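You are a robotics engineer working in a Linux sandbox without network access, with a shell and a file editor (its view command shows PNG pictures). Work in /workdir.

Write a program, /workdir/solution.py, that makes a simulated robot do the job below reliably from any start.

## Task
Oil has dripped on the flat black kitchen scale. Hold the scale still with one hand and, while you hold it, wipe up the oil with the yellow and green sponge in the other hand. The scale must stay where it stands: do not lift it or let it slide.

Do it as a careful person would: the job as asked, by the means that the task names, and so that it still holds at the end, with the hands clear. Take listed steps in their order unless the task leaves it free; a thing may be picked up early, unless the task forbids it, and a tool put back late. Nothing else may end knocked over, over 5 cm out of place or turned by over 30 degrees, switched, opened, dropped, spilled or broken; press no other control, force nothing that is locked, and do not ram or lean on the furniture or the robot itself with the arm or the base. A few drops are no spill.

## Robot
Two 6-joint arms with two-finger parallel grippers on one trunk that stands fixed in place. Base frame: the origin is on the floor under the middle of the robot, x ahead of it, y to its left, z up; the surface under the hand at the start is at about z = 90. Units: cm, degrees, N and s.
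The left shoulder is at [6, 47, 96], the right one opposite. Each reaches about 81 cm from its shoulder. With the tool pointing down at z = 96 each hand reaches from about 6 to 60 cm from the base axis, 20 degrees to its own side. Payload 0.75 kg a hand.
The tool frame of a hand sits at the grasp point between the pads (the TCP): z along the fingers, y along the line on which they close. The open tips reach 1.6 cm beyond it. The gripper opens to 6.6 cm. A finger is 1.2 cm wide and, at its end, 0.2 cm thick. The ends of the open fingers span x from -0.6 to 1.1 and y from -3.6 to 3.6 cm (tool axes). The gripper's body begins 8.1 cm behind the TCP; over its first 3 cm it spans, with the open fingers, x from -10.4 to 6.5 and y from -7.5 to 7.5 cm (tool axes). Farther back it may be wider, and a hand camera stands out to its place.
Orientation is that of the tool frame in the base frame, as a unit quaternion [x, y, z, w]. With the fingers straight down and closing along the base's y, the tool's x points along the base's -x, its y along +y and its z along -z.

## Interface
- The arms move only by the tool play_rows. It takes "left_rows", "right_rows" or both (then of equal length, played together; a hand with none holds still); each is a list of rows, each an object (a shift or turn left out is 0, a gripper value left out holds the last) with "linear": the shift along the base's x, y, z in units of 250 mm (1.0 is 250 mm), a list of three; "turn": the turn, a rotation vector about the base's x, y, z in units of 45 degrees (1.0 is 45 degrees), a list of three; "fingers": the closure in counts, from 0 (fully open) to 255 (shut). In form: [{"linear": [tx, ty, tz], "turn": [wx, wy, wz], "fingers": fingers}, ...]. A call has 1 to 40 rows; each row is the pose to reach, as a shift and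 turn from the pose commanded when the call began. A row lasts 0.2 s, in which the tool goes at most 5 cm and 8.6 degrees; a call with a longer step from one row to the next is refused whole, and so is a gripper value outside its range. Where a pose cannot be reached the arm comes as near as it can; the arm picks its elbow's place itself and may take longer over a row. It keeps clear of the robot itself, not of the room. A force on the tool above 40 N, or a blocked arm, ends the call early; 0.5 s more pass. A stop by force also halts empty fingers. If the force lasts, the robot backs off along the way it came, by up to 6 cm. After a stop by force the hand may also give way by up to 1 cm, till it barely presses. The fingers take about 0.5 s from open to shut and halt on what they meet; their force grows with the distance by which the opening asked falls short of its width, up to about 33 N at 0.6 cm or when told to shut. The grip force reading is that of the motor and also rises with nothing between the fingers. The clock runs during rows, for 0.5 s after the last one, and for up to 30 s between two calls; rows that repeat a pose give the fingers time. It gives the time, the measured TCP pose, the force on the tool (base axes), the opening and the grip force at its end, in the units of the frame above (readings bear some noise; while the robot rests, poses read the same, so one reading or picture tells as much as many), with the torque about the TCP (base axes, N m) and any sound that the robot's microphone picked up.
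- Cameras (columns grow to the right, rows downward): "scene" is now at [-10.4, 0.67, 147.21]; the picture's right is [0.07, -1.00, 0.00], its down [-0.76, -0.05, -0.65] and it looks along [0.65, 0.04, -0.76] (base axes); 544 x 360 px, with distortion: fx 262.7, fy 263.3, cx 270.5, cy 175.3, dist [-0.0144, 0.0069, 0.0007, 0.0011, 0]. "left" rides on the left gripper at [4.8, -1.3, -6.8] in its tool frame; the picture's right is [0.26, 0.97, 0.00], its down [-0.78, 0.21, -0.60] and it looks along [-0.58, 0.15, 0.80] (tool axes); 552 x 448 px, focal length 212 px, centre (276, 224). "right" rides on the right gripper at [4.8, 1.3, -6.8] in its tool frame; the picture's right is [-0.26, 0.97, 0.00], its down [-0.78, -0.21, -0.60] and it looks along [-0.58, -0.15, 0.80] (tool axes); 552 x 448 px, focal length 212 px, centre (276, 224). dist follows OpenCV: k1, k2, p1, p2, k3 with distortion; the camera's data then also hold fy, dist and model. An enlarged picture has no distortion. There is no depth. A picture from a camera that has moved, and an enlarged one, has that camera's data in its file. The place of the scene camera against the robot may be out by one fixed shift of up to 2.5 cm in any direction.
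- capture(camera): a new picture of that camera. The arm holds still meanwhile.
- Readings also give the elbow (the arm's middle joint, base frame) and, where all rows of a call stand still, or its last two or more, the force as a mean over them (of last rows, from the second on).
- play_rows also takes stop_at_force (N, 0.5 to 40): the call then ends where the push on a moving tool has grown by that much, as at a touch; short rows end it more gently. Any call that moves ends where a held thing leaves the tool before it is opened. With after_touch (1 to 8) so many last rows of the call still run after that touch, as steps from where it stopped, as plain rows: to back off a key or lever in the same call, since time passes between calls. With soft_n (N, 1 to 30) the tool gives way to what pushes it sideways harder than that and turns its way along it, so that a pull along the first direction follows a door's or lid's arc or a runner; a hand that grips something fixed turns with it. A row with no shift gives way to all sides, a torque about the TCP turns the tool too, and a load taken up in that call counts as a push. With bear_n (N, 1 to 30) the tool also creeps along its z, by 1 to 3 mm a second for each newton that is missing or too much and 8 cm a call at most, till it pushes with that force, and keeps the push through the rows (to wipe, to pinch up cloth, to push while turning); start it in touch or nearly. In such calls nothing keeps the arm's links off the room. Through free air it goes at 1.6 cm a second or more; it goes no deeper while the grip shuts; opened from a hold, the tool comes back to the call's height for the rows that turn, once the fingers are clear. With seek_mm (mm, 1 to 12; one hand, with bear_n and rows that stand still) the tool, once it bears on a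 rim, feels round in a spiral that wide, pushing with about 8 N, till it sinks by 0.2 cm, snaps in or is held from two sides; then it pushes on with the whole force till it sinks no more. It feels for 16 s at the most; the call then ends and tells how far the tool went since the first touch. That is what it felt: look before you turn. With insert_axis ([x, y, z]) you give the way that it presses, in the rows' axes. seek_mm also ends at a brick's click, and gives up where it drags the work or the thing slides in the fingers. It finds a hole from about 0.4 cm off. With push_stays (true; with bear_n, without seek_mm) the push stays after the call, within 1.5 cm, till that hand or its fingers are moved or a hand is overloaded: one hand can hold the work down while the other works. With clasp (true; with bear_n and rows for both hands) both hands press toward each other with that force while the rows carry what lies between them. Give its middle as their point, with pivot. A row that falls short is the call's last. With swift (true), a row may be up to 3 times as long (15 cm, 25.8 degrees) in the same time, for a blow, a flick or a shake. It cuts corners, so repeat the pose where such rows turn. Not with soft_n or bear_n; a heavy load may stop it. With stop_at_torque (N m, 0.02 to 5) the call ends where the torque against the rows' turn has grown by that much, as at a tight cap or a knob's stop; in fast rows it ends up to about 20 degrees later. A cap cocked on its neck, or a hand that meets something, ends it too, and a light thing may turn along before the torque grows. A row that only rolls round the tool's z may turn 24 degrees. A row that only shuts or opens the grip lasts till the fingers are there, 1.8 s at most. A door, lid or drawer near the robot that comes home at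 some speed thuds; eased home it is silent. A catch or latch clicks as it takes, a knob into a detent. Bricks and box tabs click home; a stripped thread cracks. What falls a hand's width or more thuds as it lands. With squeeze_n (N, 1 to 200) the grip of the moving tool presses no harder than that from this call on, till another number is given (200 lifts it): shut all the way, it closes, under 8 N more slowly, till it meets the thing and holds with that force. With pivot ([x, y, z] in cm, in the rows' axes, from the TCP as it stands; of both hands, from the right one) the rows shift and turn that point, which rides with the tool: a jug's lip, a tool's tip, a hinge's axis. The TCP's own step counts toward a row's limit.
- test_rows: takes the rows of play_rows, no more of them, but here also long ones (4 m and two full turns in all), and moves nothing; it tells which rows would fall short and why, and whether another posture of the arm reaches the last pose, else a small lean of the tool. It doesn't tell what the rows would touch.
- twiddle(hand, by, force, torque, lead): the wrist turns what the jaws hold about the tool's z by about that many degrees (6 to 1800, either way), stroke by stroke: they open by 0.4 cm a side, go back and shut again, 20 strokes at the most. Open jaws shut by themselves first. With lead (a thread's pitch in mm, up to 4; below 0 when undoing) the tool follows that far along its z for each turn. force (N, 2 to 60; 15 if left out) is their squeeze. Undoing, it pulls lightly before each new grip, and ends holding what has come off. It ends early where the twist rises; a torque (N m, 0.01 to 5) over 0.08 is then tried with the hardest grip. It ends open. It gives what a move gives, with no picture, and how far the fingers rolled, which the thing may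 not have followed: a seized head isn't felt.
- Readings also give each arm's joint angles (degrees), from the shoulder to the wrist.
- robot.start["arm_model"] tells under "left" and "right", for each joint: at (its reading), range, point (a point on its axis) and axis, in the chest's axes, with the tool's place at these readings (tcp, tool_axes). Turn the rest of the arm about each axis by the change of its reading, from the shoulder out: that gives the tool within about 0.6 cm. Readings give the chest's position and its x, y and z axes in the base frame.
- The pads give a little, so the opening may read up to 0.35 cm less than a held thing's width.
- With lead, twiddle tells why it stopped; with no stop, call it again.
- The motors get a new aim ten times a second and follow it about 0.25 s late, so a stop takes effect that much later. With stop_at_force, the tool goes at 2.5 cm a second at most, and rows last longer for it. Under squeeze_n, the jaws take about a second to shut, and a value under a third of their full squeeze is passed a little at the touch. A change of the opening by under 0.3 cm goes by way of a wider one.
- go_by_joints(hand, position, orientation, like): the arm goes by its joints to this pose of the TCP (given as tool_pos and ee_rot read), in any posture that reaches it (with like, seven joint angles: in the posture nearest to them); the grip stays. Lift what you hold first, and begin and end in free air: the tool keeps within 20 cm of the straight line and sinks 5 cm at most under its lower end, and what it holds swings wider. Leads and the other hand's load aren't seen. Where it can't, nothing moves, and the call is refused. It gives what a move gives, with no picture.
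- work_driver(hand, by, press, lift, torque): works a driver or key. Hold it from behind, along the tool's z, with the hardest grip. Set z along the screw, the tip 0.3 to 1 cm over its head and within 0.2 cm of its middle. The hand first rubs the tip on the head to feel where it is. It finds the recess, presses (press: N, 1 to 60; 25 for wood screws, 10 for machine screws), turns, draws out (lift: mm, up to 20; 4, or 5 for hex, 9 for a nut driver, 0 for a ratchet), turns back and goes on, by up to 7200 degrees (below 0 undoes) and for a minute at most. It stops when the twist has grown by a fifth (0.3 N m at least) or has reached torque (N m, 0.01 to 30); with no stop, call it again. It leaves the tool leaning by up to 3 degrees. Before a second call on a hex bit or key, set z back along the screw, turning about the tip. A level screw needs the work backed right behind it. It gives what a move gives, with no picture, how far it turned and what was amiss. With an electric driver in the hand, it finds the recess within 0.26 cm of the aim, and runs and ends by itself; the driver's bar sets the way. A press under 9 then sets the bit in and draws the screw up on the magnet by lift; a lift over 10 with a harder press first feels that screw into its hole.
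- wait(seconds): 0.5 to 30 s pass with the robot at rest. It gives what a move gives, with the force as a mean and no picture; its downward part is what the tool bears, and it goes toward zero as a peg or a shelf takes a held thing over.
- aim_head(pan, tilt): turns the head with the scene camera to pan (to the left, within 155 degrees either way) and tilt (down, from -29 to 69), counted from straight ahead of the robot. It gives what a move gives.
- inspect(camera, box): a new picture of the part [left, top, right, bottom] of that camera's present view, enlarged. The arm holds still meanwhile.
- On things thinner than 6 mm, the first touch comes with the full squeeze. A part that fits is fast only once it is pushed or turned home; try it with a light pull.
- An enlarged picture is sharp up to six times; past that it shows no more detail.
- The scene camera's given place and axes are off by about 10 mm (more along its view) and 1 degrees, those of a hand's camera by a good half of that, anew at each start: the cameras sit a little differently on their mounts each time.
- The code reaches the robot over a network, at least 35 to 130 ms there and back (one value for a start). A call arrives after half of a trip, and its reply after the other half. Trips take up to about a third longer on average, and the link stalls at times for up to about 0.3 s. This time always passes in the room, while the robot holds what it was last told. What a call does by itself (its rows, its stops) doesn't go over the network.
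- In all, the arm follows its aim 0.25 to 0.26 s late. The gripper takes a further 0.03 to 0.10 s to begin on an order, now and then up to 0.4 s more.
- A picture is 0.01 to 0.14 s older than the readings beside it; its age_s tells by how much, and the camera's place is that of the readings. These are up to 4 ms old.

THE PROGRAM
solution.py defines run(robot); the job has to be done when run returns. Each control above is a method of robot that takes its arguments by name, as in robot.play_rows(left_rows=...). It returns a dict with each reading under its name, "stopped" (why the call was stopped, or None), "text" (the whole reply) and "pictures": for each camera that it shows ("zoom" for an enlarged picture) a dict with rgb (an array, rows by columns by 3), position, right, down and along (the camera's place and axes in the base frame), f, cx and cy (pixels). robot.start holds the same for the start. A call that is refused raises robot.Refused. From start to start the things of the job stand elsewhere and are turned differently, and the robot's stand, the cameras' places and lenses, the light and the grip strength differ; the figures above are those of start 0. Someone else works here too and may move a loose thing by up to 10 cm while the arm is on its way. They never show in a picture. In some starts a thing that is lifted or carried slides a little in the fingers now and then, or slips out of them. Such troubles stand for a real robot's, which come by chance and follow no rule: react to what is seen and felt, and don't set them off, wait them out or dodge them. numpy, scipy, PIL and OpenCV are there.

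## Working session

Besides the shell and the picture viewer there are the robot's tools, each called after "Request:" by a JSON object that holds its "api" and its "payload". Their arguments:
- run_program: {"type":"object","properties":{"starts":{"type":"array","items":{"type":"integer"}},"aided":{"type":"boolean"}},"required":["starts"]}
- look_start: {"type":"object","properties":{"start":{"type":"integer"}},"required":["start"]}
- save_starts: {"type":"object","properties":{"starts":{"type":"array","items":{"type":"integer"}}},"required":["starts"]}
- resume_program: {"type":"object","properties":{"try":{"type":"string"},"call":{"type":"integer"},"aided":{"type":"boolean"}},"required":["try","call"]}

Start 0 reads:
time: 0.0
left_tool_pos: [26.16, 12.63, 113.07]
left_ee_rot: [0.001, 1.0, 0.004, -0.002]
left_contact_force: [-0.2, 0.6, 0.2]
left_wrist_torque: [0.03, 0.04, -0.02]
left_finger_gap: 6.6
left_grip_force: 0.2
left_joint angles: [59.6, 10.4, 0.0, 62.9, 0.0, 107.2, 59.5]
left_elbow: [11.69, 37.3, 124.41]
right_tool_pos: [34.86, -69.33, 107.19]
right_ee_rot: [0.0, 1.0, 0.011, -0.015]
right_contact_force: [0.2, -0.5, -0.1]
right_wrist_torque: [0.07, 0.01, 0.05]
right_finger_gap: 6.6
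right_grip_force: 0.1
right_joint angles: [-37.7, 2.6, 0.0, 84.6, 0.0, 95.0, -37.7]
right_elbow: [11.81, -51.5, 125.7]
chest position: [-0.0, 0.01, 95.98]
chest axes: [[1.0, -0.0002, 0.0], [0.0002, 1.0, 0.0], [0.0, 0.0, 1.0]]
head pan, tilt: [3.8, 49.6]
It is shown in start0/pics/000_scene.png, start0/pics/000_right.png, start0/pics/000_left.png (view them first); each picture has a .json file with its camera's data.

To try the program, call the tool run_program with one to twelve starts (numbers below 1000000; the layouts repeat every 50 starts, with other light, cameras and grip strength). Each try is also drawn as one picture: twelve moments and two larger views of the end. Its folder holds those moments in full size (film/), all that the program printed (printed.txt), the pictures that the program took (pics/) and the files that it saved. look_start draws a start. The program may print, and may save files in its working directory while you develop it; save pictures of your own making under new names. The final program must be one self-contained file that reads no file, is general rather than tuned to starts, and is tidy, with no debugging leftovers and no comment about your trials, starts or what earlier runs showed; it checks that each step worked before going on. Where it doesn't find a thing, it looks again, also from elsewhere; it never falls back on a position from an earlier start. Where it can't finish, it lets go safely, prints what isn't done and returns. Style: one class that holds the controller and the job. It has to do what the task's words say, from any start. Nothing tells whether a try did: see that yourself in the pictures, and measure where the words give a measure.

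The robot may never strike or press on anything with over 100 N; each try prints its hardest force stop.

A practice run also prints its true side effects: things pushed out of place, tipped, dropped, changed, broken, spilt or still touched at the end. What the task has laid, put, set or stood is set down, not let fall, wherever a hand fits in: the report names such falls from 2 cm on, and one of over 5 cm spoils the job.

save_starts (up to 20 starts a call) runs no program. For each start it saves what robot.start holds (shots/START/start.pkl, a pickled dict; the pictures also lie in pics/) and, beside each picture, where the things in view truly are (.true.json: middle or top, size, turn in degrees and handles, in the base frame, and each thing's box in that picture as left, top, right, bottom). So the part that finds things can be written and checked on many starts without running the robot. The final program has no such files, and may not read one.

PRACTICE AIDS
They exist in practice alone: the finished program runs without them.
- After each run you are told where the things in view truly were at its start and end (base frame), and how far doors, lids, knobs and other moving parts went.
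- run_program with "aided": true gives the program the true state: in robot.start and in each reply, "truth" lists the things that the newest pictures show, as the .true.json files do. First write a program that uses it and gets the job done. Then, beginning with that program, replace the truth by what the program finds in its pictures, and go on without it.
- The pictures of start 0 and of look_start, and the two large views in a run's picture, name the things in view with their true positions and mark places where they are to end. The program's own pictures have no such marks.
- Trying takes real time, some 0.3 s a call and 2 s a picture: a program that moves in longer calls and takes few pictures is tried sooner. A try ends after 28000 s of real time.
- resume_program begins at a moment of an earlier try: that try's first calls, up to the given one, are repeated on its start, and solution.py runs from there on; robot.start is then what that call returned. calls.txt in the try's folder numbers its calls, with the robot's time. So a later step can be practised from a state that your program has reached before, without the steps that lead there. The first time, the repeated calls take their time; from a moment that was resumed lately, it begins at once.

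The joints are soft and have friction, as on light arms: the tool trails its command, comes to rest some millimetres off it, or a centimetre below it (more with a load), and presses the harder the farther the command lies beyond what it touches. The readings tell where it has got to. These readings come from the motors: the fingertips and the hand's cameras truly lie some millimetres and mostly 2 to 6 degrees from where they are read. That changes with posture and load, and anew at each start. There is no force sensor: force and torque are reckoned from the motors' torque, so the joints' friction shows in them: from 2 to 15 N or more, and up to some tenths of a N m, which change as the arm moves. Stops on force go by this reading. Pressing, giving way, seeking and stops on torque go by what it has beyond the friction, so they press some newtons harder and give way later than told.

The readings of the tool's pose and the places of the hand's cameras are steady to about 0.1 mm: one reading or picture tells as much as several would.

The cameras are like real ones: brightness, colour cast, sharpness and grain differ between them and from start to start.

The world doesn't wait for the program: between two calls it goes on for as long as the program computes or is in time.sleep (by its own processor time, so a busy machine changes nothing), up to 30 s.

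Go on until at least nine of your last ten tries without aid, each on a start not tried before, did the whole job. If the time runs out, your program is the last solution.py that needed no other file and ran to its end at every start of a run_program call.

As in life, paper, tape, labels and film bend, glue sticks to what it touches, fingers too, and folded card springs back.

```bash
cd /workdir; ls -laR . | head -50; cat start0/pics/*.json; nproc; python3 -V; python3 -c "import cv2, scipy, numpy; print(cv2.__version__, scipy.__version__, numpy.__version__)"
```

```text
.:
total 16
drwxr-xr-x  4 agent agent 4096 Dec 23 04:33 .
drwxr-xr-x 22 root  root  4096 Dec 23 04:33 ..
drwxr-xr-x  2 agent agent 4096 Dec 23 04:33 pics
drwxr-xr-x  3 agent agent 4096 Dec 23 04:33 start0

./pics:
total 8
drwxr-xr-x 2 agent agent 4096 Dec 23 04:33 .
drwxr-xr-x 4 agent agent 4096 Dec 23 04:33 ..

./start0:
total 12
drwxr-xr-x 3 agent agent 4096 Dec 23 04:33 .
drwxr-xr-x 4 agent agent 4096 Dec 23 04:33 ..
drwxr-xr-x 2 agent agent 4096 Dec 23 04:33 pics

./start0/pics:
total 916
drwxr-xr-x 2 agent agent   4096 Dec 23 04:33 .
drwxr-xr-x 3 agent agent   4096 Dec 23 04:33 ..
-rw-r--r-- 1 agent agent    195 Jan  1  1970 000_left.json
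-rw-r--r-- 1 agent agent 315272 Jan  1  1970 000_left.png
-rw-r--r-- 1 agent agent    195 Jan  1  1970 000_right.json
-rw-r--r-- 1 agent agent 305822 Jan  1  1970 000_right.png
-rw-r--r-- 1 agent agent    273 Jan  1  1970 000_scene.json
-rw-r--r-- 1 agent agent 292812 Jan  1  1970 000_scene.png
{"position": [21.49, 11.26, 119.94], "right": [-0.2556, 0.9667, 0.009], "down": [0.7784, 0.2002, 0.5949], "along": [0.5734, 0.1591, -0.8038], "f": 212.3, "cx": 276.0, "cy": 224.0, "age_s": 0.037}{"position": [30.33, -68.24, 114.2], "right": [0.256, 0.9666, 0.0146], "down": [0.7935, -0.2187, 0.568], "along": [0.5522, -0.1338, -0.8229], "f": 212.3, "cx": 276.0, "cy": 224.0, "age_s": 0.045}{"position": [-10.4, 0.67, 147.21], "right": [0.0653, -0.9979, 0.0], "down": [-0.7603, -0.0498, -0.6477], "along": [0.6463, 0.0423, -0.7619], "f": 262.7, "cx": 270.5, "cy": 175.3, "fy": 263.3, "dist": [-0.0144, 0.0069, 0.0007, 0.0011, 0], "model": "radial", "age_s": 0.031}2
Python 3.13.15
4.12.0 1.16.1 2.3.5
```

View /workdir/start0/pics/000_scene.png

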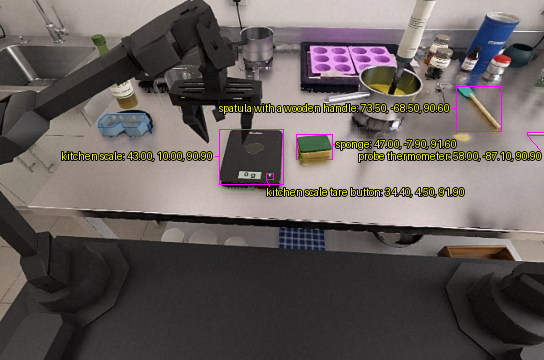

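View /workdir/start0/pics/000_right.png

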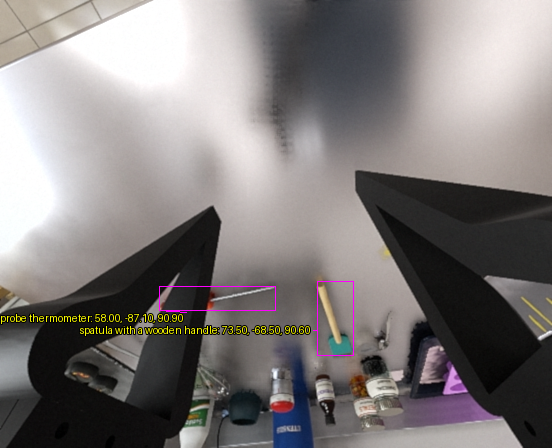

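View /workdir/start0/pics/000_left.png

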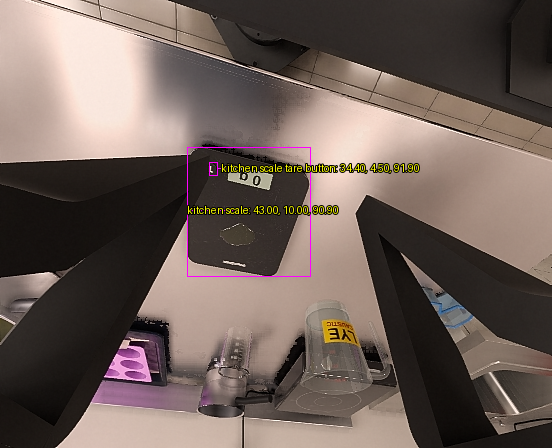

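Request:
{"api": "save_starts", "payload": {"starts": [0,1,2,3,4,5,6,7,8,9,10,11,12,13,14,15,16,17,18,19]}}

```text
shots/0: start.pkl, pics/000_scene.true.json, pics/000_right.true.json, pics/000_left.true.json
shots/1: start.pkl, pics/000_scene.true.json, pics/000_right.true.json, pics/000_left.true.json
shots/2: start.pkl, pics/000_scene.true.json, pics/000_right.true.json, pics/000_left.true.json
shots/3: start.pkl, pics/000_scene.true.json, pics/000_right.true.json, pics/000_left.true.json
shots/4: start.pkl, pics/000_scene.true.json, pics/000_right.true.json, pics/000_left.true.json
shots/5: start.pkl, pics/000_scene.true.json, pics/000_right.true.json, pics/000_left.true.json
shots/6: start.pkl, pics/000_scene.true.json, pics/000_right.true.json, pics/000_left.true.json
shots/7: start.pkl, pics/000_scene.true.json, pics/000_right.true.json, pics/000_left.true.json
shots/8: start.pkl, pics/000_scene.true.json, pics/000_right.true.json, pics/000_left.true.json
shots/9: start.pkl, pics/000_scene.true.json, pics/000_right.true.json, pics/000_left.true.json
shots/10: start.pkl, pics/000_scene.true.json, pics/000_right.true.json, pics/000_left.true.json
shots/11: start.pkl, pics/000_scene.true.json, pics/000_right.true.json, pics/000_left.true.json
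shots/12: start.pkl, pics/000_scene.true.json, pics/000_right.true.json, pics/000_left.true.json
shots/13: start.pkl, pics/000_scene.true.json, pics/000_right.true.json, pics/000_left.true.json
shots/14: start.pkl, pics/000_scene.true.json, pics/000_right.true.json, pics/000_left.true.json
shots/15: start.pkl, pics/000_scene.true.json, pics/000_right.true.json, pics/000_left.true.json
shots/16: start.pkl, pics/000_scene.true.json, pics/000_right.true.json, pics/000_left.true.json
shots/17: start.pkl, pics/000_scene.true.json, pics/000_right.true.json, pics/000_left.true.json
shots/18: start.pkl, pics/000_scene.true.json, pics/000_right.true.json, pics/000_left.true.json
shots/19: start.pkl, pics/000_scene.true.json, pics/000_right.true.json, pics/000_left.true.json
```

```bash
cd /workdir; ls -R shots/0; cat shots/0/pics/*.true.json; python3 -c "
import pickle
d=pickle.load(open('shots/0/start.pkl','rb'))
for k,v in d.items():
    if k=='pictures':
        for c,p in v.items(): print(c,{a:(b if a!='rgb' else (b.shape,b.dtype)) for a,b in p.items()})
    else: print(k,':',repr(v))
"
```

```text
shots/0:
pics
start.pkl

shots/0/pics:
000_left.json
000_left.png
000_left.true.json
000_right.json
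000_right.png
000_right.true.json
000_scene.json
000_scene.png
000_scene.true.json
{"time_s": 0.0, "things": [{"name": "sponge", "centre": [47.0, -7.9, 91.6], "corners": [[50.8, -11.8, 91.7], [49.1, -3.0, 92.9], [43.2, -4.1, 90.3], [44.9, -12.9, 90.3]], "top_z": 93.2}, {"name": "kitchen scale", "centre": [43.0, 10.0, 90.9], "size": [17.0, 22.0, 1.8], "yaw": -90.0, "tilt": 0, "foot_top_z": [90.0, 91.8], "box": [187, 147, 310, 276]}, {"name": "kitchen scale tare button", "centre": [34.4, 4.5, 91.9], "handles": [[34.4, 4.5, 92.1]], "moves": "slides", "axis": [0.0, 0.0, -1.0], "now": -0.0, "shut_open": [0.0, 0.2], "box": [209, 162, 217, 175]}, {"name": "probe thermometer", "centre": [58.0, -87.1, 90.9], "size": [21.3, 3.2, 1.8], "yaw": -90.0, "tilt": 0, "foot_top_z": [90.0, 91.8]}, {"name": "spatula with a wooden handle", "centre": [73.5, -68.5, 90.6], "size": [27.0, 4.9, 1.3], "yaw": -178.0, "tilt": 0, "foot_top_z": [90.0, 91.3]}]}{"time_s": 0.0, "things": [{"name": "sponge", "centre": [47.0, -7.9, 91.6], "corners": [[50.8, -11.8, 91.7], [49.1, -3.0, 92.9], [43.2, -4.1, 90.3], [44.9, -12.9, 90.3]], "top_z": 93.2}, {"name": "kitchen scale", "centre": [43.0, 10.0, 90.9], "size": [17.0, 22.0, 1.8], "yaw": -90.0, "tilt": 0, "foot_top_z": [90.0, 91.8]}, {"name": "kitchen scale tare button", "centre": [34.4, 4.5, 91.9], "handles": [[34.4, 4.5, 92.1]], "moves": "slides", "axis": [0.0, 0.0, -1.0], "now": -0.0, "shut_open": [0.0, 0.2]}, {"name": "probe thermometer", "centre": [58.0, -87.1, 90.9], "size": [21.3, 3.2, 1.8], "yaw": -90.0, "tilt": 0, "foot_top_z": [90.0, 91.8], "box": [159, 286, 275, 310]}, {"name": "spatula with a wooden handle", "centre": [73.5, -68.5, 90.6], "size": [27.0, 4.9, 1.3], "yaw": -178.0, "tilt": 0, "foot_top_z": [90.0, 91.3], "box": [317, 281, 353, 355]}]}{"time_s":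 0.0, "things": [{"name": "sponge", "centre": [47.0, -7.9, 91.6], "corners": [[50.8, -11.8, 91.7], [49.1, -3.0, 92.9], [43.2, -4.1, 90.3], [44.9, -12.9, 90.3]], "top_z": 93.2, "box": [296, 134, 332, 159]}, {"name": "kitchen scale", "centre": [43.0, 10.0, 90.9], "size": [17.0, 22.0, 1.8], "yaw": -90.0, "tilt": 0, "foot_top_z": [90.0, 91.8], "box": [219, 129, 283, 184]}, {"name": "kitchen scale tare button", "centre": [34.4, 4.5, 91.9], "handles": [[34.4, 4.5, 92.1]], "moves": "slides", "axis": [0.0, 0.0, -1.0], "now": -0.0, "shut_open": [0.0, 0.2], "box": [266, 173, 273, 179]}, {"name": "probe thermometer", "centre": [58.0, -87.1, 90.9], "size": [21.3, 3.2, 1.8], "yaw": -90.0, "tilt": 0, "foot_top_z": [90.0, 91.8], "box": [527, 132, 553, 135]}, {"name": "spatula with a wooden handle", "centre": [73.5, -68.5, 90.6], "size": [27.0, 4.9, 1.3], "yaw": -178.0, "tilt": 0, "foot_top_z": [90.0, 91.3], "box": [456, 86, 501, 131]}]}stopped : None
text : 'time: 0.0\nleft_tool_pos: [26.16, 12.63, 113.07]\nleft_ee_rot: [0.001, 1.0, 0.004, -0.002]\nleft_contact_force: [-0.2, 0.6, 0.2]\nleft_wrist_torque: [0.03, 0.04, -0.02]\nleft_finger_gap: 6.6\nleft_grip_force: 0.2\nleft_joint angles: [59.6, 10.4, 0.0, 62.9, 0.0, 107.2, 59.5]\nleft_elbow: [11.69, 37.3, 124.41]\nright_tool_pos: [34.86, -69.33, 107.19]\nright_ee_rot: [0.0, 1.0, 0.011, -0.015]\nright_contact_force: [0.2, -0.5, -0.1]\nright_wrist_torque: [0.07, 0.01, 0.05]\nright_finger_gap: 6.6\nright_grip_force: 0.1\nright_joint angles: [-37.7, 2.6, 0.0, 84.6, 0.0, 95.0, -37.7]\nright_elbow: [11.81, -51.5, 125.7]\nchest position: [-0.0, 0.01, 95.98]\nchest axes: [[1.0, -0.0002, 0.0], [0.0002, 1.0, 0.0], [0.0, 0.0, 1.0]]\nhead pan, tilt: [3.8, 49.6]'
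time : 0.0
left_tool_pos : [26.16, 12.63, 113.07]
left_ee_rot : [0.001, 1.0, 0.004, -0.002]
left_contact_force : [-0.2, 0.6, 0.2]
left_wrist_torque : [0.03, 0.04, -0.02]
left_finger_gap : 6.6
left_grip_force : 0.2
left_joint angles : [59.6, 10.4, 0.0, 62.9, 0.0, 107.2, 59.5]
left_elbow : [11.69, 37.3, 124.41]
right_tool_pos : [34.86, -69.33, 107.19]
right_ee_rot : [0.0, 1.0, 0.011, -0.015]
right_contact_force : [0.2, -0.5, -0.1]
right_wrist_torque : [0.07, 0.01, 0.05]
right_finger_gap : 6.6
right_grip_force : 0.1
right_joint angles : [-37.7, 2.6, 0.0, 84.6, 0.0, 95.0, -37.7]
right_elbow : [11.81, -51.5, 125.7]
chest position : [-0.0, 0.01, 95.98]
chest axes : [[1.0, -0.0002, 0.0], [0.0002, 1.0, 0.0], [0.0, 0.0, 1.0]]
head pan, tilt : [3.8, 49.6]
scene {'position': array([-10.4 ,   0.67, 147.21]), 'right': array([ 0.0653, -0.9979,  0.    ]), 'down': array([-0.7603, -0.0498, -0.6477]), 'along': array([ 0.6463,  0.0423, -0.7619]), 'f': 262.7, 'cx': 270.5, 'cy': 175.3, 'fy': 263.3, 'dist': array([-0.0144,  0.0069,  0.0007,  0.0011,  0.    ]), 'model': 'radial', 'age_s': 0.031, 'rgb': ((360, 544, 3), dtype('uint8'))}
right {'position': array([ 30.33, -68.24, 114.2 ]), 'right': array([0.256 , 0.9666, 0.0146]), 'down': array([ 0.7935, -0.2187,  0.568 ]), 'along': array([ 0.5522, -0.1338, -0.8229]), 'f': 212.3, 'cx': 276.0, 'cy': 224.0, 'age_s': 0.045, 'rgb': ((448, 552, 3), dtype('uint8'))}
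left {'position': array([ 21.49,  11.26, 119.94]), 'right': array([-0.2556,  0.9667,  0.009 ]), 'down': array([0.7784, 0.2002, 0.5949]), 'along': array([ 0.5734,  0.1591, -0.8038]), 'f': 212.3, 'cx': 276.0, 'cy': 224.0, 'age_s': 0.037, 'rgb': ((448, 552, 3), dtype('uint8'))}
arm_model : {'left': {'at': [59.63, 10.44, 0.0, 62.87, -0.01, 107.22, 59.53], 'range': [[-175.0, 175.0], [-104.0, 70.0], [0.0, 0.0], [2.0, 178.0], [-175.0, 175.0], [-105.0, 126.0], [-175.0, 175.0]], 'point': [[6.0, 47.0, -4.81], [6.0, 47.0, 0.0], [6.0, 47.0, 0.0], [11.71, 37.25, 28.42], [21.39, 20.73, 34.17], [26.24, 12.46, 37.04], [26.19, 12.54, 26.56]], 'axis': [[0.0, 0.0, -1.0], [0.8628, 0.5055, 0.0], [0.0, 0.0, 0.0], [0.8628, 0.5055, 0.0], [-0.4842, 0.8265, -0.2871], [0.8628, 0.5056, 0.0001], [0.0046, -0.0081, 1.0]], 'slides': [False, False, False, False, False, False, False], 'tcp': [26.15, 12.62, 17.06], 'tool_axes': [[-1.0, 0.0009, 0.0038], [0.001, 1.0, 0.0081], [-0.0038, 0.0081, -1.0]]}, 'right': {'at': [-37.68, 2.58, 0.0, 84.63, -0.03, 94.97, -37.71], 'range': [[-175.0, 175.0], [-104.0, 70.0], [0.0, 0.0], [2.0, 178.0], [-175.0, 175.0], [-105.0, 126.0], [-175.0, 175.0]], 'point': [[6.0, -47.0, -4.8], [6.0, -47.0, 0.0], [6.0, -47.0, 0.0], [11.78, -51.46, 29.7], [27.59, -63.67, 30.67], [35.49, -69.78, 31.16], [35.17, -69.54, 20.69]], 'axis': [[0.0, 0.0, 1.0], [0.6112, 0.7915, 0.0], [0.0, 0.0, 0.0], [0.6112, 0.7915, 0.0], [0.7905, -0.6105, 0.0486], [0.6112, 0.7915, -0.0006], [-0.0306, 0.0229, -0.9993]], 'slides': [False, False, False, False, False, False, False], 'tcp': [34.89, -69.32, 11.2], 'tool_axes': [[-0.9996, -0.0001, 0.0298], [0.0005, 0.9997, 0.0229], [-0.0298, 0.0229, -0.9993]]}}
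```

Request:
{"api": "save_starts", "payload": {"starts": [20,21,22,23,24,25,26,27,28,29,30,31,32,33,34,35,36,37,38,39]}}

```text
shots/20: start.pkl, pics/000_scene.true.json, pics/000_right.true.json, pics/000_left.true.json
shots/21: start.pkl, pics/000_scene.true.json, pics/000_right.true.json, pics/000_left.true.json
shots/22: start.pkl, pics/000_scene.true.json, pics/000_right.true.json, pics/000_left.true.json
shots/23: start.pkl, pics/000_scene.true.json, pics/000_right.true.json, pics/000_left.true.json
shots/24: start.pkl, pics/000_scene.true.json, pics/000_right.true.json, pics/000_left.true.json
shots/25: start.pkl, pics/000_scene.true.json, pics/000_right.true.json, pics/000_left.true.json
shots/26: start.pkl, pics/000_scene.true.json, pics/000_right.true.json, pics/000_left.true.json
shots/27: start.pkl, pics/000_scene.true.json, pics/000_right.true.json, pics/000_left.true.json
shots/28: start.pkl, pics/000_scene.true.json, pics/000_right.true.json, pics/000_left.true.json
shots/29: start.pkl, pics/000_scene.true.json, pics/000_right.true.json, pics/000_left.true.json
shots/30: start.pkl, pics/000_scene.true.json, pics/000_right.true.json, pics/000_left.true.json
shots/31: start.pkl, pics/000_scene.true.json, pics/000_right.true.json, pics/000_left.true.json
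shots/32: start.pkl, pics/000_scene.true.json, pics/000_right.true.json, pics/000_left.true.json
shots/33: start.pkl, pics/000_scene.true.json, pics/000_right.true.json, pics/000_left.true.json
shots/34: start.pkl, pics/000_scene.true.json, pics/000_right.true.json, pics/000_left.true.json
shots/35: start.pkl, pics/000_scene.true.json, pics/000_right.true.json, pics/000_left.true.json
shots/36: start.pkl, pics/000_scene.true.json, pics/000_right.true.json, pics/000_left.true.json
shots/37: start.pkl, pics/000_scene.true.json, pics/000_right.true.json, pics/000_left.true.json
shots/38: start.pkl, pics/000_scene.true.json, pics/000_right.true.json, pics/000_left.true.json
shots/39: start.pkl, pics/000_scene.true.json, pics/000_right.true.json, pics/000_left.true.json
```

```bash
cd /workdir; mkdir -p dev; cat > dev/ls.py <<'E'
import pickle, json, glob, sys, numpy as np
for s in sorted(int(p.split('/')[1]) for p in glob.glob('shots/*')):
    d=pickle.load(open(f'shots/{s}/start.pkl','rb'))
    th={}
    for c in ('scene','left','right'):
        for t in json.load(open(f'shots/{s}/pics/000_{c}.true.json'))['things']: th[t['name']]=t
    sc=th.get('kitchen scale'); sp=th.get('sponge'); b=th.get('kitchen scale tare button')
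    c=np.array(sp['corners']); e1=c[1]-c[0]; e2=c[2]-c[1]
    print(s,'scale',sc['centre'],sc['size'],sc['yaw'],'btn',b['centre'],'sponge',sp['centre'],sp['top_z'],np.round([np.linalg.norm(e1[:2]),np.linalg.norm(e2[:2]),np.degrees(np.arctan2(e1[1],e1[0]))],1),'L',d['left_tool_pos'],'R',d['right_tool_pos'],d['head pan, tilt'],d['chest position'], [k for k in th if k not in('kitchen scale','sponge','kitchen scale tare button')])
E
python3 dev/ls.py
cat > dev/mont.py <<'E'
import sys, pickle, numpy as np
from PIL import Image
cam=sys.argv[1]; ss=[int(a) for a in sys.argv[3:]]
ims=[pickle.load(open(f'shots/{s}/start.pkl','rb'))['pictures'][cam]['rgb'] for s in ss]
n=3
while len(ims)%n: ims.append(ims[0]*0)
Image.fromarray(np.vstack([np.hstack(ims[i:i+n]) for i in range(0,len(ims),n)])).save(sys.argv[2])
E
python3 dev/mont.py scene dev/m0.png 0 1 2 3 4 5 6 7 8 9 10 11
```

```text
0 scale [43.0, 10.0, 90.9] [17.0, 22.0, 1.8] -90.0 btn [34.4, 4.5, 91.9] sponge [47.0, -7.9, 91.6] 93.2 [  9.    6.  100.9] L [26.16, 12.63, 113.07] R [34.86, -69.33, 107.19] [3.8, 49.6] [-0.0, 0.01, 95.98] ['probe thermometer', 'spatula with a wooden handle']
1 scale [43.0, 10.0, 90.9] [17.0, 22.0, 1.8] -90.0 btn [34.4, 4.5, 91.9] sponge [42.6, -6.5, 91.6] 93.2 [  9.    6.  167.8] L [34.42, 23.81, 108.4] R [28.0, -7.5, 108.29] [9.8, 44.2] [0.01, 0.01, 96.02] ['jug of lye solution', 'splash goggles']Traceback (most recent call last):
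  File "/workdir/dev/ls.py", line 9, in <module>
    print(s,'scale',sc['centre'],sc['size'],sc['yaw'],'btn',b['centre'],'sponge',sp['centre'],sp['top_z'],np.round([np.linalg.norm(e1[:2]),np.linalg.norm(e2[:2]),np.degrees(np.arctan2(e1[1],e1[0]))],1),'L',d['left_tool_pos'],'R',d['right_tool_pos'],d['head pan, tilt'],d['chest position'], [k for k in th if k not in('kitchen scale','sponge','kitchen scale tare button')])
                                                            ~^^^^^^^^^^
TypeError: 'NoneType' object is not subscriptable
```

View /workdir/dev/m0.png

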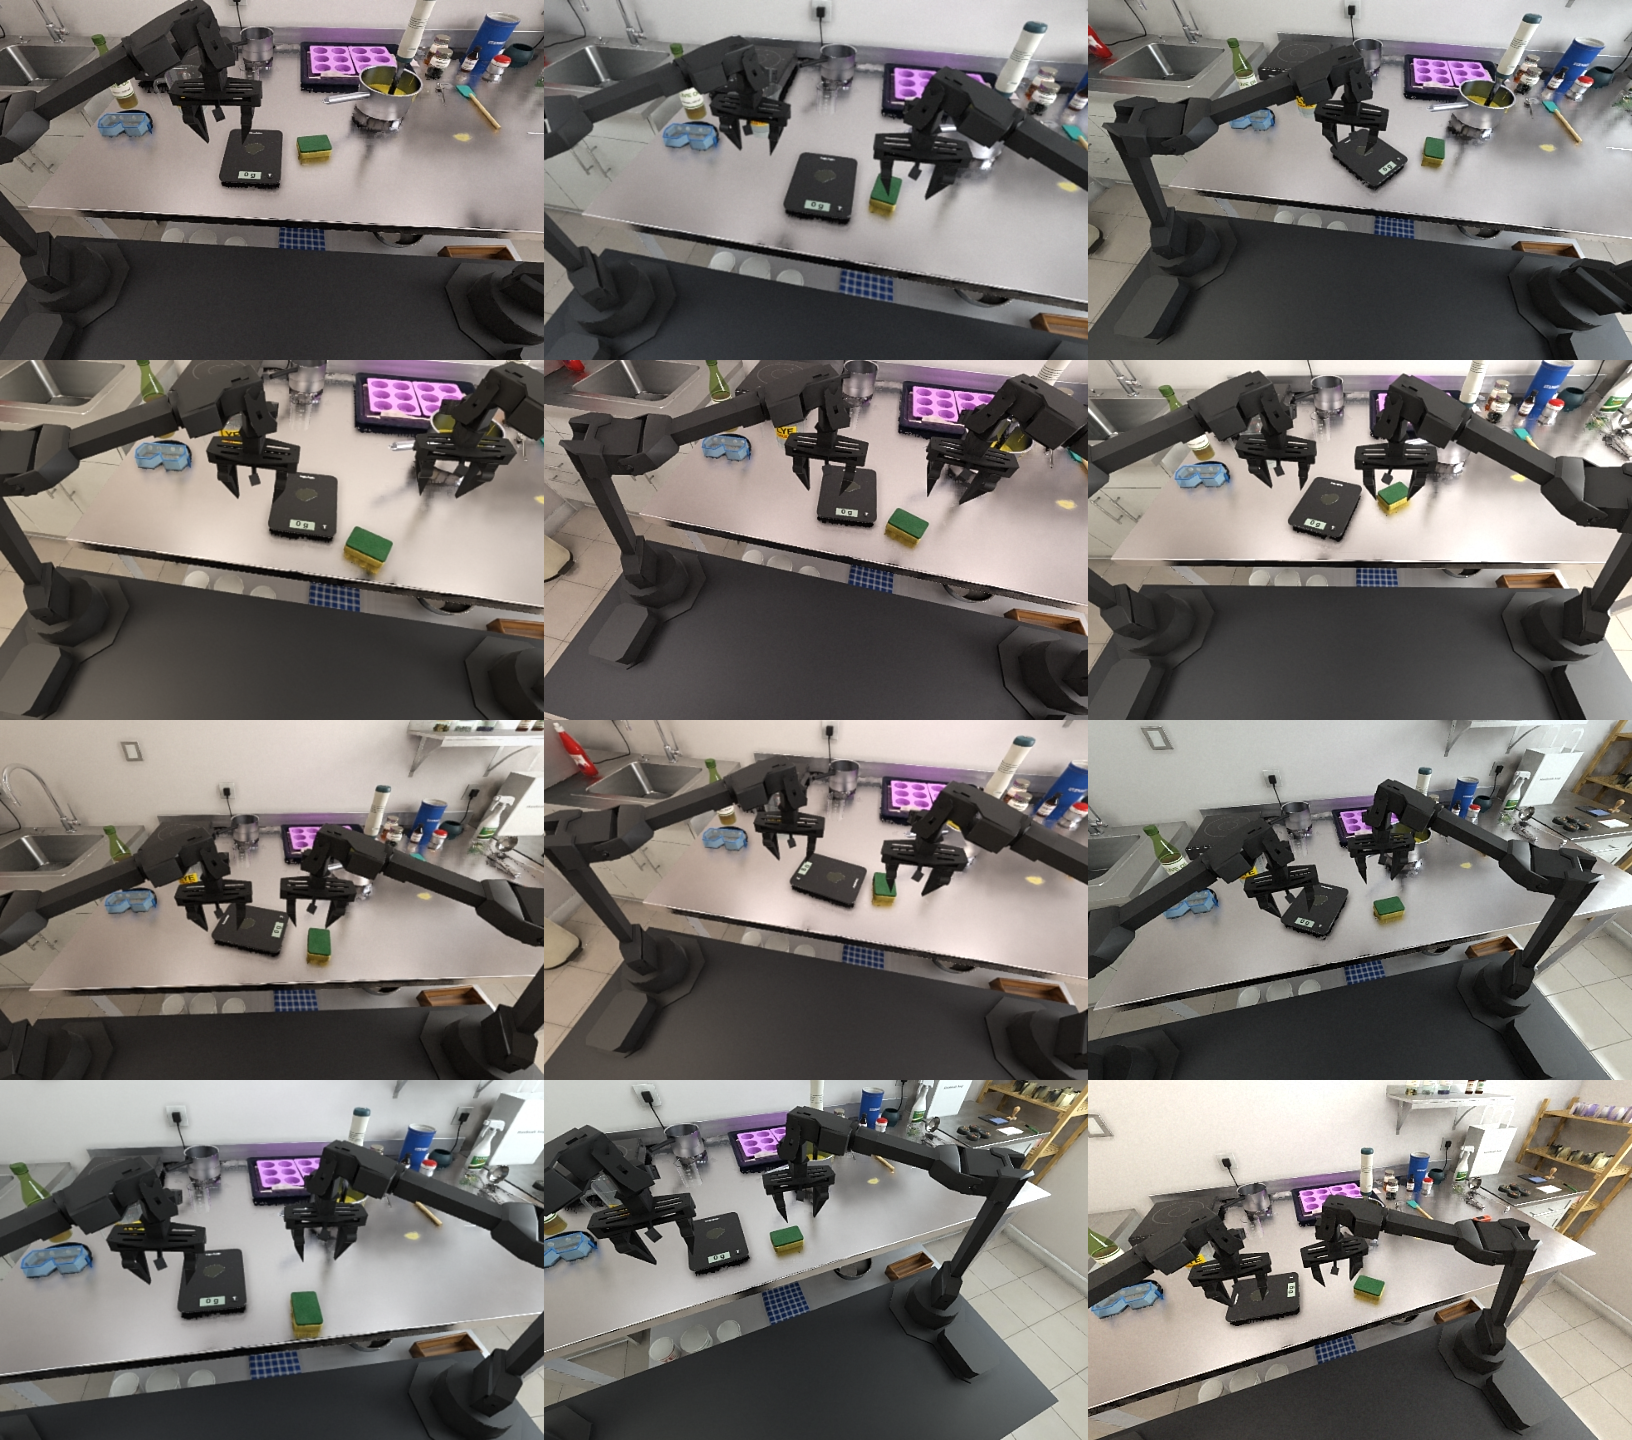

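```bash
cd /workdir; sed -i "s/b\['centre'\],/b and b['centre'],/" dev/ls.py; python3 dev/ls.py
```

```text
0 scale [43.0, 10.0, 90.9] [17.0, 22.0, 1.8] -90.0 btn [34.4, 4.5, 91.9] sponge [47.0, -7.9, 91.6] 93.2 [  9.    6.  100.9] L [26.16, 12.63, 113.07] R [34.86, -69.33, 107.19] [3.8, 49.6] [-0.0, 0.01, 95.98] ['probe thermometer', 'spatula with a wooden handle']
1 scale [43.0, 10.0, 90.9] [17.0, 22.0, 1.8] -90.0 btn [34.4, 4.5, 91.9] sponge [42.6, -6.5, 91.6] 93.2 [  9.    6.  167.8] L [34.42, 23.81, 108.4] R [28.0, -7.5, 108.29] [9.8, 44.2] [0.01, 0.01, 96.02] ['jug of lye solution', 'splash goggles']
2 scale [42.0, 3.3, 90.9] [17.0, 22.0, 1.8] -40.0 btn None sponge [46.9, -18.8, 91.6] 93.2 [  9.    5.9 173. ] L [27.96, 7.71, 108.31] R [30.76, -73.81, 107.18] [6.6, 50.8] [0.01, 0.01, 96.0] ['probe thermometer', 'jug of lye solution']
3 scale [43.0, 0.0, 90.9] [17.0, 22.0, 1.8] -90.0 btn [34.4, -5.5, 91.9] sponge [30.5, -15.8, 91.6] 93.2 [  6.    9.  156.4] L [27.18, 10.23, 108.28] R [33.8, -24.7, 108.41] [8.9, 52.6] [-0.0, -0.0, 96.0] ['cordless stick blender', 'saucepan of soap batter', 'jug of lye solution']
4 scale [43.6, 4.4, 90.9] [17.0, 22.0, 1.8] -85.0 btn [35.5, -1.9, 91.9] sponge [34.5, -13.1, 91.6] 93.2 [  6.    8.9 156.4] L [27.51, 9.28, 108.24] R [31.44, -16.39, 108.37] [14.3, 54.6] [0.0, -0.0, 96.0] ['cordless stick blender', 'jug of lye solution']
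5 scale [41.3, 9.6, 90.9] [17.0, 22.0, 1.8] -107.0 btn [31.5, 6.9, 91.9] sponge [44.9, -11.5, 91.6] 93.2 [  9.    6.  123.7] L [31.35, 16.55, 108.37] R [28.11, -7.2, 108.25] [0.0, 52.2] [-0.0, 0.01, 96.0] ['jug of lye solution']
6 scale [41.6, 4.5, 90.9] [17.0, 22.0, 1.8] -17.0 btn [44.4, -5.3, 91.9] sponge [33.4, -15.6, 91.6] 93.2 [  9.1   6.  169.2] L [27.09, 10.49, 108.28] R [27.01, -10.58, 108.29] [-1.4, 40.4] [-0.01, 0.01, 96.0] ['jug of lye solution']
7 scale [42.8, 7.0, 90.9] [17.0, 22.0, 1.8] 168.0 btn [39.3, 16.6, 91.9] sponge [41.4, -10.7, 91.6] 93.2 [ 5.9  8.9 92.9] L [31.68, 15.89, 108.27] R [26.44, -11.98, 108.35] [10.8, 50.5] [-0.0, -0.0, 95.98] ['jug of lye solution', 'splash goggles']
8 scale [44.5, 0.1, 90.9] [17.0, 22.0, 1.8] -121.0 btn [34.3, -0.2, 91.9] sponge [37.6, -24.1, 91.6] 93.2 [ 9.   6.  93.8] L [28.47, 5.74, 108.21] R [31.02, -17.14, 112.43] [-12.1, 44.4] [-0.0, -0.04, 96.01] ['jug of lye solution', 'cordless stick blender']
9 scale [43.0, 5.0, 90.9] [17.0, 22.0, 1.8] -90.0 btn [34.4, -0.5, 91.9] sponge [29.0, -17.4, 91.6] 93.2 [  8.9   5.9 176.8] L [27.08, 10.44, 108.28] R [30.44, -18.12, 108.42] [-8.3, 41.7] [0.0, -0.0, 96.0] ['cordless stick blender', 'jug of lye solution', 'saucepan of soap batter']
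10 scale [48.0, 5.0, 90.9] [17.0, 22.0, 1.8] -90.0 btn [39.4, -0.5, 91.9] sponge [39.8, -15.8, 91.6] 93.2 [ 9.  6. 90.] L [27.04, 10.49, 110.31] R [30.81, -17.44, 108.33] [-22.0, 49.5] [-0.0, 0.02, 96.01] []
11 scale [42.0, 11.1, 90.9] [17.0, 22.0, 1.8] -6.0 btn [46.5, 2.0, 91.9] sponge [33.8, -22.9, 91.6] 93.2 [  6.    9.  139.7] L [27.1, 10.53, 108.34] R [26.68, -11.31, 108.3] [-18.9, 42.3] [-0.0, -0.0, 95.99] []
12 scale [43.8, 5.3, 90.9] [17.0, 22.0, 1.8] 86.0 btn [52.7, 10.2, 91.9] sponge [38.5, -13.3, 91.6] 93.2 [  6.    8.9 164.6] L [27.54, 9.16, 108.23] R [27.08, -10.31, 108.32] [5.9, 56.0] [-0.01, 0.01, 95.99] ['jug of lye solution']
13 scale [43.9, 10.1, 90.9] [17.0, 22.0, 1.8] 2.0 btn None sponge [46.7, -8.6, 91.6] 93.2 [  6.   9. 141.] L [30.91, 17.31, 108.35] R [34.7, -69.5, 106.47] [-9.4, 36.5] [0.0, 0.0, 95.98] ['probe thermometer', 'jug of lye solution', 'spatula with a wooden handle']
14 scale [44.2, 8.9, 90.9] [17.0, 22.0, 1.8] -72.0 btn [37.7, 1.0, 91.9] sponge [29.5, -15.4, 91.6] 93.2 [  6.    8.9 114.8] L [31.07, 17.08, 108.3] R [27.35, -9.6, 108.24] [-1.6, 54.5] [0.01, 0.0, 96.0] ['jug of lye solution']
15 scale [44.6, 4.1, 90.9] [17.0, 22.0, 1.8] -85.0 btn [36.5, -2.2, 91.9] sponge [46.9, -13.2, 91.6] 93.2 [ 5.9  8.9 94.8] L [26.79, 11.31, 108.37] R [32.05, -72.69, 110.23] [-16.3, 60.8] [0.01, 0.01, 96.0] ['probe thermometer', 'jug of lye solution']
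16 scale [43.1, -1.0, 90.9] [17.0, 22.0, 1.8] -150.0 btn [34.0, 3.7, 91.9] sponge [45.8, -24.6, 91.6] 93.2 [  9.    5.9 122.3] L [27.83, 8.12, 108.3] R [34.85, -23.3, 108.34] [-0.5, 38.1] [-0.0, 0.0, 96.0] ['cordless stick blender', 'jug of lye solution', 'saucepan of soap batter']
17 scale [44.2, 5.0, 90.9] [17.0, 22.0, 1.8] 65.0 btn [54.3, 6.4, 91.9] sponge [39.9, -27.4, 91.6] 93.2 [  6.    9.  112.7] L [27.22, 9.91, 108.23] R [34.15, -24.21, 108.36] [-6.1, 42.0] [0.0, -0.01, 95.99] ['cordless stick blender', 'saucepan of soap batter', 'jug of lye solution']
18 scale [42.9, 1.3, 90.9] [17.0, 22.0, 1.8] -9.0 btn None sponge [30.8, -23.0, 91.6] 93.2 [ 6.   9.  91.9] L [27.6, 9.13, 108.23] R [32.88, -25.87, 110.78] [8.4, 42.4] [0.01, -0.0, 95.99] ['cordless stick blender', 'jug of lye solution', 'saucepan of soap batter']
19 scale [41.9, 4.0, 90.9] [17.0, 22.0, 1.8] 104.0 btn [48.9, 11.4, 91.9] sponge [27.7, -19.4, 91.6] 93.2 [  9.    6.  135.5] L [27.06, 10.45, 108.31] R [30.28, -18.43, 108.45] [-13.6, 56.0] [-0.0, -0.01, 96.0] ['cordless stick blender', 'jug of lye solution']
20 scale [43.9, 5.6, 90.9] [17.0, 22.0, 1.8] 71.0 btn [53.8, 8.0, 91.9] sponge [34.0, -26.9, 91.6] 93.2 [  6.    9.  178.1] L [27.39, 9.52, 108.23] R [25.93, -13.07, 110.59] [8.1, 57.2] [0.0, 0.01, 96.0] ['jug of lye solution']
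21 scale [44.0, -1.1, 90.9] [17.0, 22.0, 1.8] -84.0 btn [36.0, -7.4, 91.9] sponge [40.1, -33.3, 91.6] 93.2 [  6.    9.  156.4] L [28.4, 5.95, 108.2] R [39.68, -32.83, 108.36] [-10.9, 54.5] [0.02, -0.01, 96.0] ['cordless stick blender', 'saucepan of soap batter', 'jug of lye solution']
22 scale [42.0, 9.3, 90.9] [17.0, 22.0, 1.8] -106.0 btn [32.2, 6.3, 91.9] sponge [27.2, -9.2, 91.6] 93.2 [  6.    9.  165.5] L [26.43, 11.81, 111.5] R [28.09, -7.1, 108.21] [-8.5, 58.9] [0.01, -0.0, 96.01] []
23 scale [49.1, 10.5, 90.9] [17.0, 22.0, 1.8] 60.0 btn [59.3, 11.0, 91.9] sponge [42.4, -19.8, 91.6] 93.2 [  8.9   6.  170.3] L [27.42, 9.51, 108.27] R [32.88, -71.7, 106.92] [16.0, 49.7] [-0.01, -0.0, 96.01] ['probe thermometer']
24 scale [43.0, 5.0, 90.9] [17.0, 22.0, 1.8] -90.0 btn [34.4, -0.5, 91.9] sponge [44.9, -10.0, 91.6] 93.2 [  9.1   6.  100.8] L [27.53, 9.26, 108.31] R [31.52, -16.02, 108.33] [5.5, 46.7] [0.0, 0.01, 95.99] ['cordless stick blender', 'jug of lye solution', 'saucepan of soap batter']
25 scale [44.4, 5.6, 90.9] [17.0, 22.0, 1.8] -104.0 btn [34.7, 2.3, 91.9] sponge [45.8, -23.9, 91.6] 93.2 [  6.    8.9 144.5] L [27.41, 9.63, 108.23] R [29.47, -19.71, 112.32] [0.9, 46.6] [-0.0, 0.0, 95.99] ['cordless stick blender', 'jug of lye solution']
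26 scale [46.8, -0.4, 90.9] [17.0, 22.0, 1.8] -1.0 btn [52.2, -9.1, 91.9] sponge [39.0, -25.5, 91.6] 93.2 [  6.    9.1 150.9] L [28.31, 6.4, 108.15] R [32.59, -26.2, 111.02] [-17.5, 39.2] [0.0, -0.0, 96.01] ['cordless stick blender']
27 scale [43.0, 5.0, 90.9] [17.0, 22.0, 1.8] -90.0 btn [34.4, -0.5, 91.9] sponge [40.7, -20.5, 91.6] 93.2 [  6.    9.  165.5] L [28.03, 7.52, 108.28] R [30.1, -18.63, 108.32] [9.3, 46.9] [-0.01, 0.02, 96.0] ['cordless stick blender', 'jug of lye solution', 'saucepan of soap batter']
28 scale [43.0, 5.0, 90.9] [17.0, 22.0, 1.8] -90.0 btn [34.4, -0.5, 91.9] sponge [36.9, -26.7, 91.6] 93.2 [  9.    5.9 125.5] L [27.95, 7.86, 108.23] R [34.45, -23.76, 108.36] [-11.9, 44.0] [0.01, -0.01, 95.98] ['cordless stick blender', 'saucepan of soap batter', 'jug of lye solution']
29 scale [41.6, -0.4, 90.9] [17.0, 22.0, 1.8] -51.0 btn [38.5, -10.1, 91.9] sponge [27.2, -22.3, 91.6] 93.2 [  6.    9.  168.5] L [28.64, 4.86, 108.14] R [38.03, -26.43, 108.4] [-14.9, 48.5] [0.0, 0.01, 95.98] ['cordless stick blender', 'saucepan of soap batter', 'jug of lye solution']
30 scale [43.4, 3.4, 90.9] [17.0, 22.0, 1.8] -179.0 btn [37.7, 11.9, 91.9] sponge [34.8, -19.4, 91.6] 93.2 [  6.    8.9 114.8] L [28.28, 6.45, 108.24] R [31.49, -16.12, 108.36] [-5.5, 42.3] [0.01, 0.0, 95.99] ['cordless stick blender', 'jug of lye solution', 'saucepan of soap batter']
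31 scale [42.7, 9.3, 90.9] [17.0, 22.0, 1.8] -2.0 btn [47.9, 0.5, 91.9] sponge [43.9, -17.1, 91.6] 93.2 [  9.    6.  162.6] L [26.06, 12.83, 108.31] R [27.83, -8.15, 110.75] [7.8, 55.7] [-0.0, -0.0, 96.01] ['jug of lye solution']
32 scale [48.5, 10.0, 90.9] [17.0, 22.0, 1.8] 99.0 btn [56.2, 16.7, 91.9] sponge [45.0, -22.0, 91.6] 93.2 [  9.   6. 126.] L [27.24, 10.06, 108.37] R [32.41, -72.22, 107.11] [-5.3, 33.3] [-0.01, 0.01, 96.01] ['probe thermometer']
33 scale [49.1, 5.8, 90.9] [17.0, 22.0, 1.8] 3.0 btn [55.0, -2.6, 91.9] sponge [39.0, -16.7, 91.6] 93.2 [  6.    9.  161.6] L [26.73, 11.47, 111.25] R [26.81, -11.03, 108.33] [1.7, 51.4] [-0.0, -0.01, 95.98] []
34 scale [43.6, 5.6, 90.9] [17.0, 22.0, 1.8] 7.0 btn None sponge [40.2, -19.7, 91.6] 93.2 [ 8.9  6.1 97.8] L [26.87, 11.0, 110.82] R [30.72, -17.67, 108.37] [4.9, 35.4] [0.0, -0.0, 96.01] ['cordless stick blender', 'jug of lye solution']
35 scale [44.6, 11.0, 90.9] [17.0, 22.0, 1.8] 101.0 btn [52.0, 18.0, 91.9] sponge [41.7, -15.2, 91.6] 93.2 [  6.    9.  175.2] L [26.02, 12.87, 108.39] R [33.84, -70.62, 107.32] [-2.2, 47.0] [-0.02, -0.01, 96.0] ['probe thermometer', 'jug of lye solution']
36 scale [42.9, 6.9, 90.9] [17.0, 22.0, 1.8] -97.0 btn [33.7, 2.5, 91.9] sponge [37.8, -16.7, 91.6] 93.2 [  9.   6. 140.] L [27.23, 10.08, 108.33] R [26.1, -12.72, 108.31] [-8.9, 46.8] [0.0, 0.0, 96.0] ['jug of lye solution']
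37 scale [41.3, 5.6, 90.9] [17.0, 22.0, 1.8] 18.0 btn [49.2, -0.9, 91.9] sponge [40.6, -19.5, 91.6] 93.2 [  6.    9.  146.6] L [27.26, 10.08, 111.74] R [26.38, -12.14, 108.33] [0.2, 41.8] [-0.0, 0.01, 95.99] ['jug of lye solution']
38 scale [43.2, 3.5, 90.9] [17.0, 22.0, 1.8] 171.0 btn [39.1, 12.8, 91.9] sponge [28.6, -19.8, 91.6] 93.2 [  9.    6.  123.7] L [27.03, 10.54, 108.25] R [26.37, -11.97, 108.41] [-17.4, 52.3] [0.01, -0.02, 96.0] ['jug of lye solution']
39 scale [43.0, 5.0, 90.9] [17.0, 22.0, 1.8] -90.0 btn [34.4, -0.5, 91.9] sponge [38.6, -28.3, 91.6] 93.2 [  6.    9.  143.1] L [27.48, 9.45, 112.2] R [30.64, -17.7, 108.36] [-1.6, 51.3] [-0.0, -0.0, 96.0] ['cordless stick blender', 'jug of lye solution', 'saucepan of soap batter']
```

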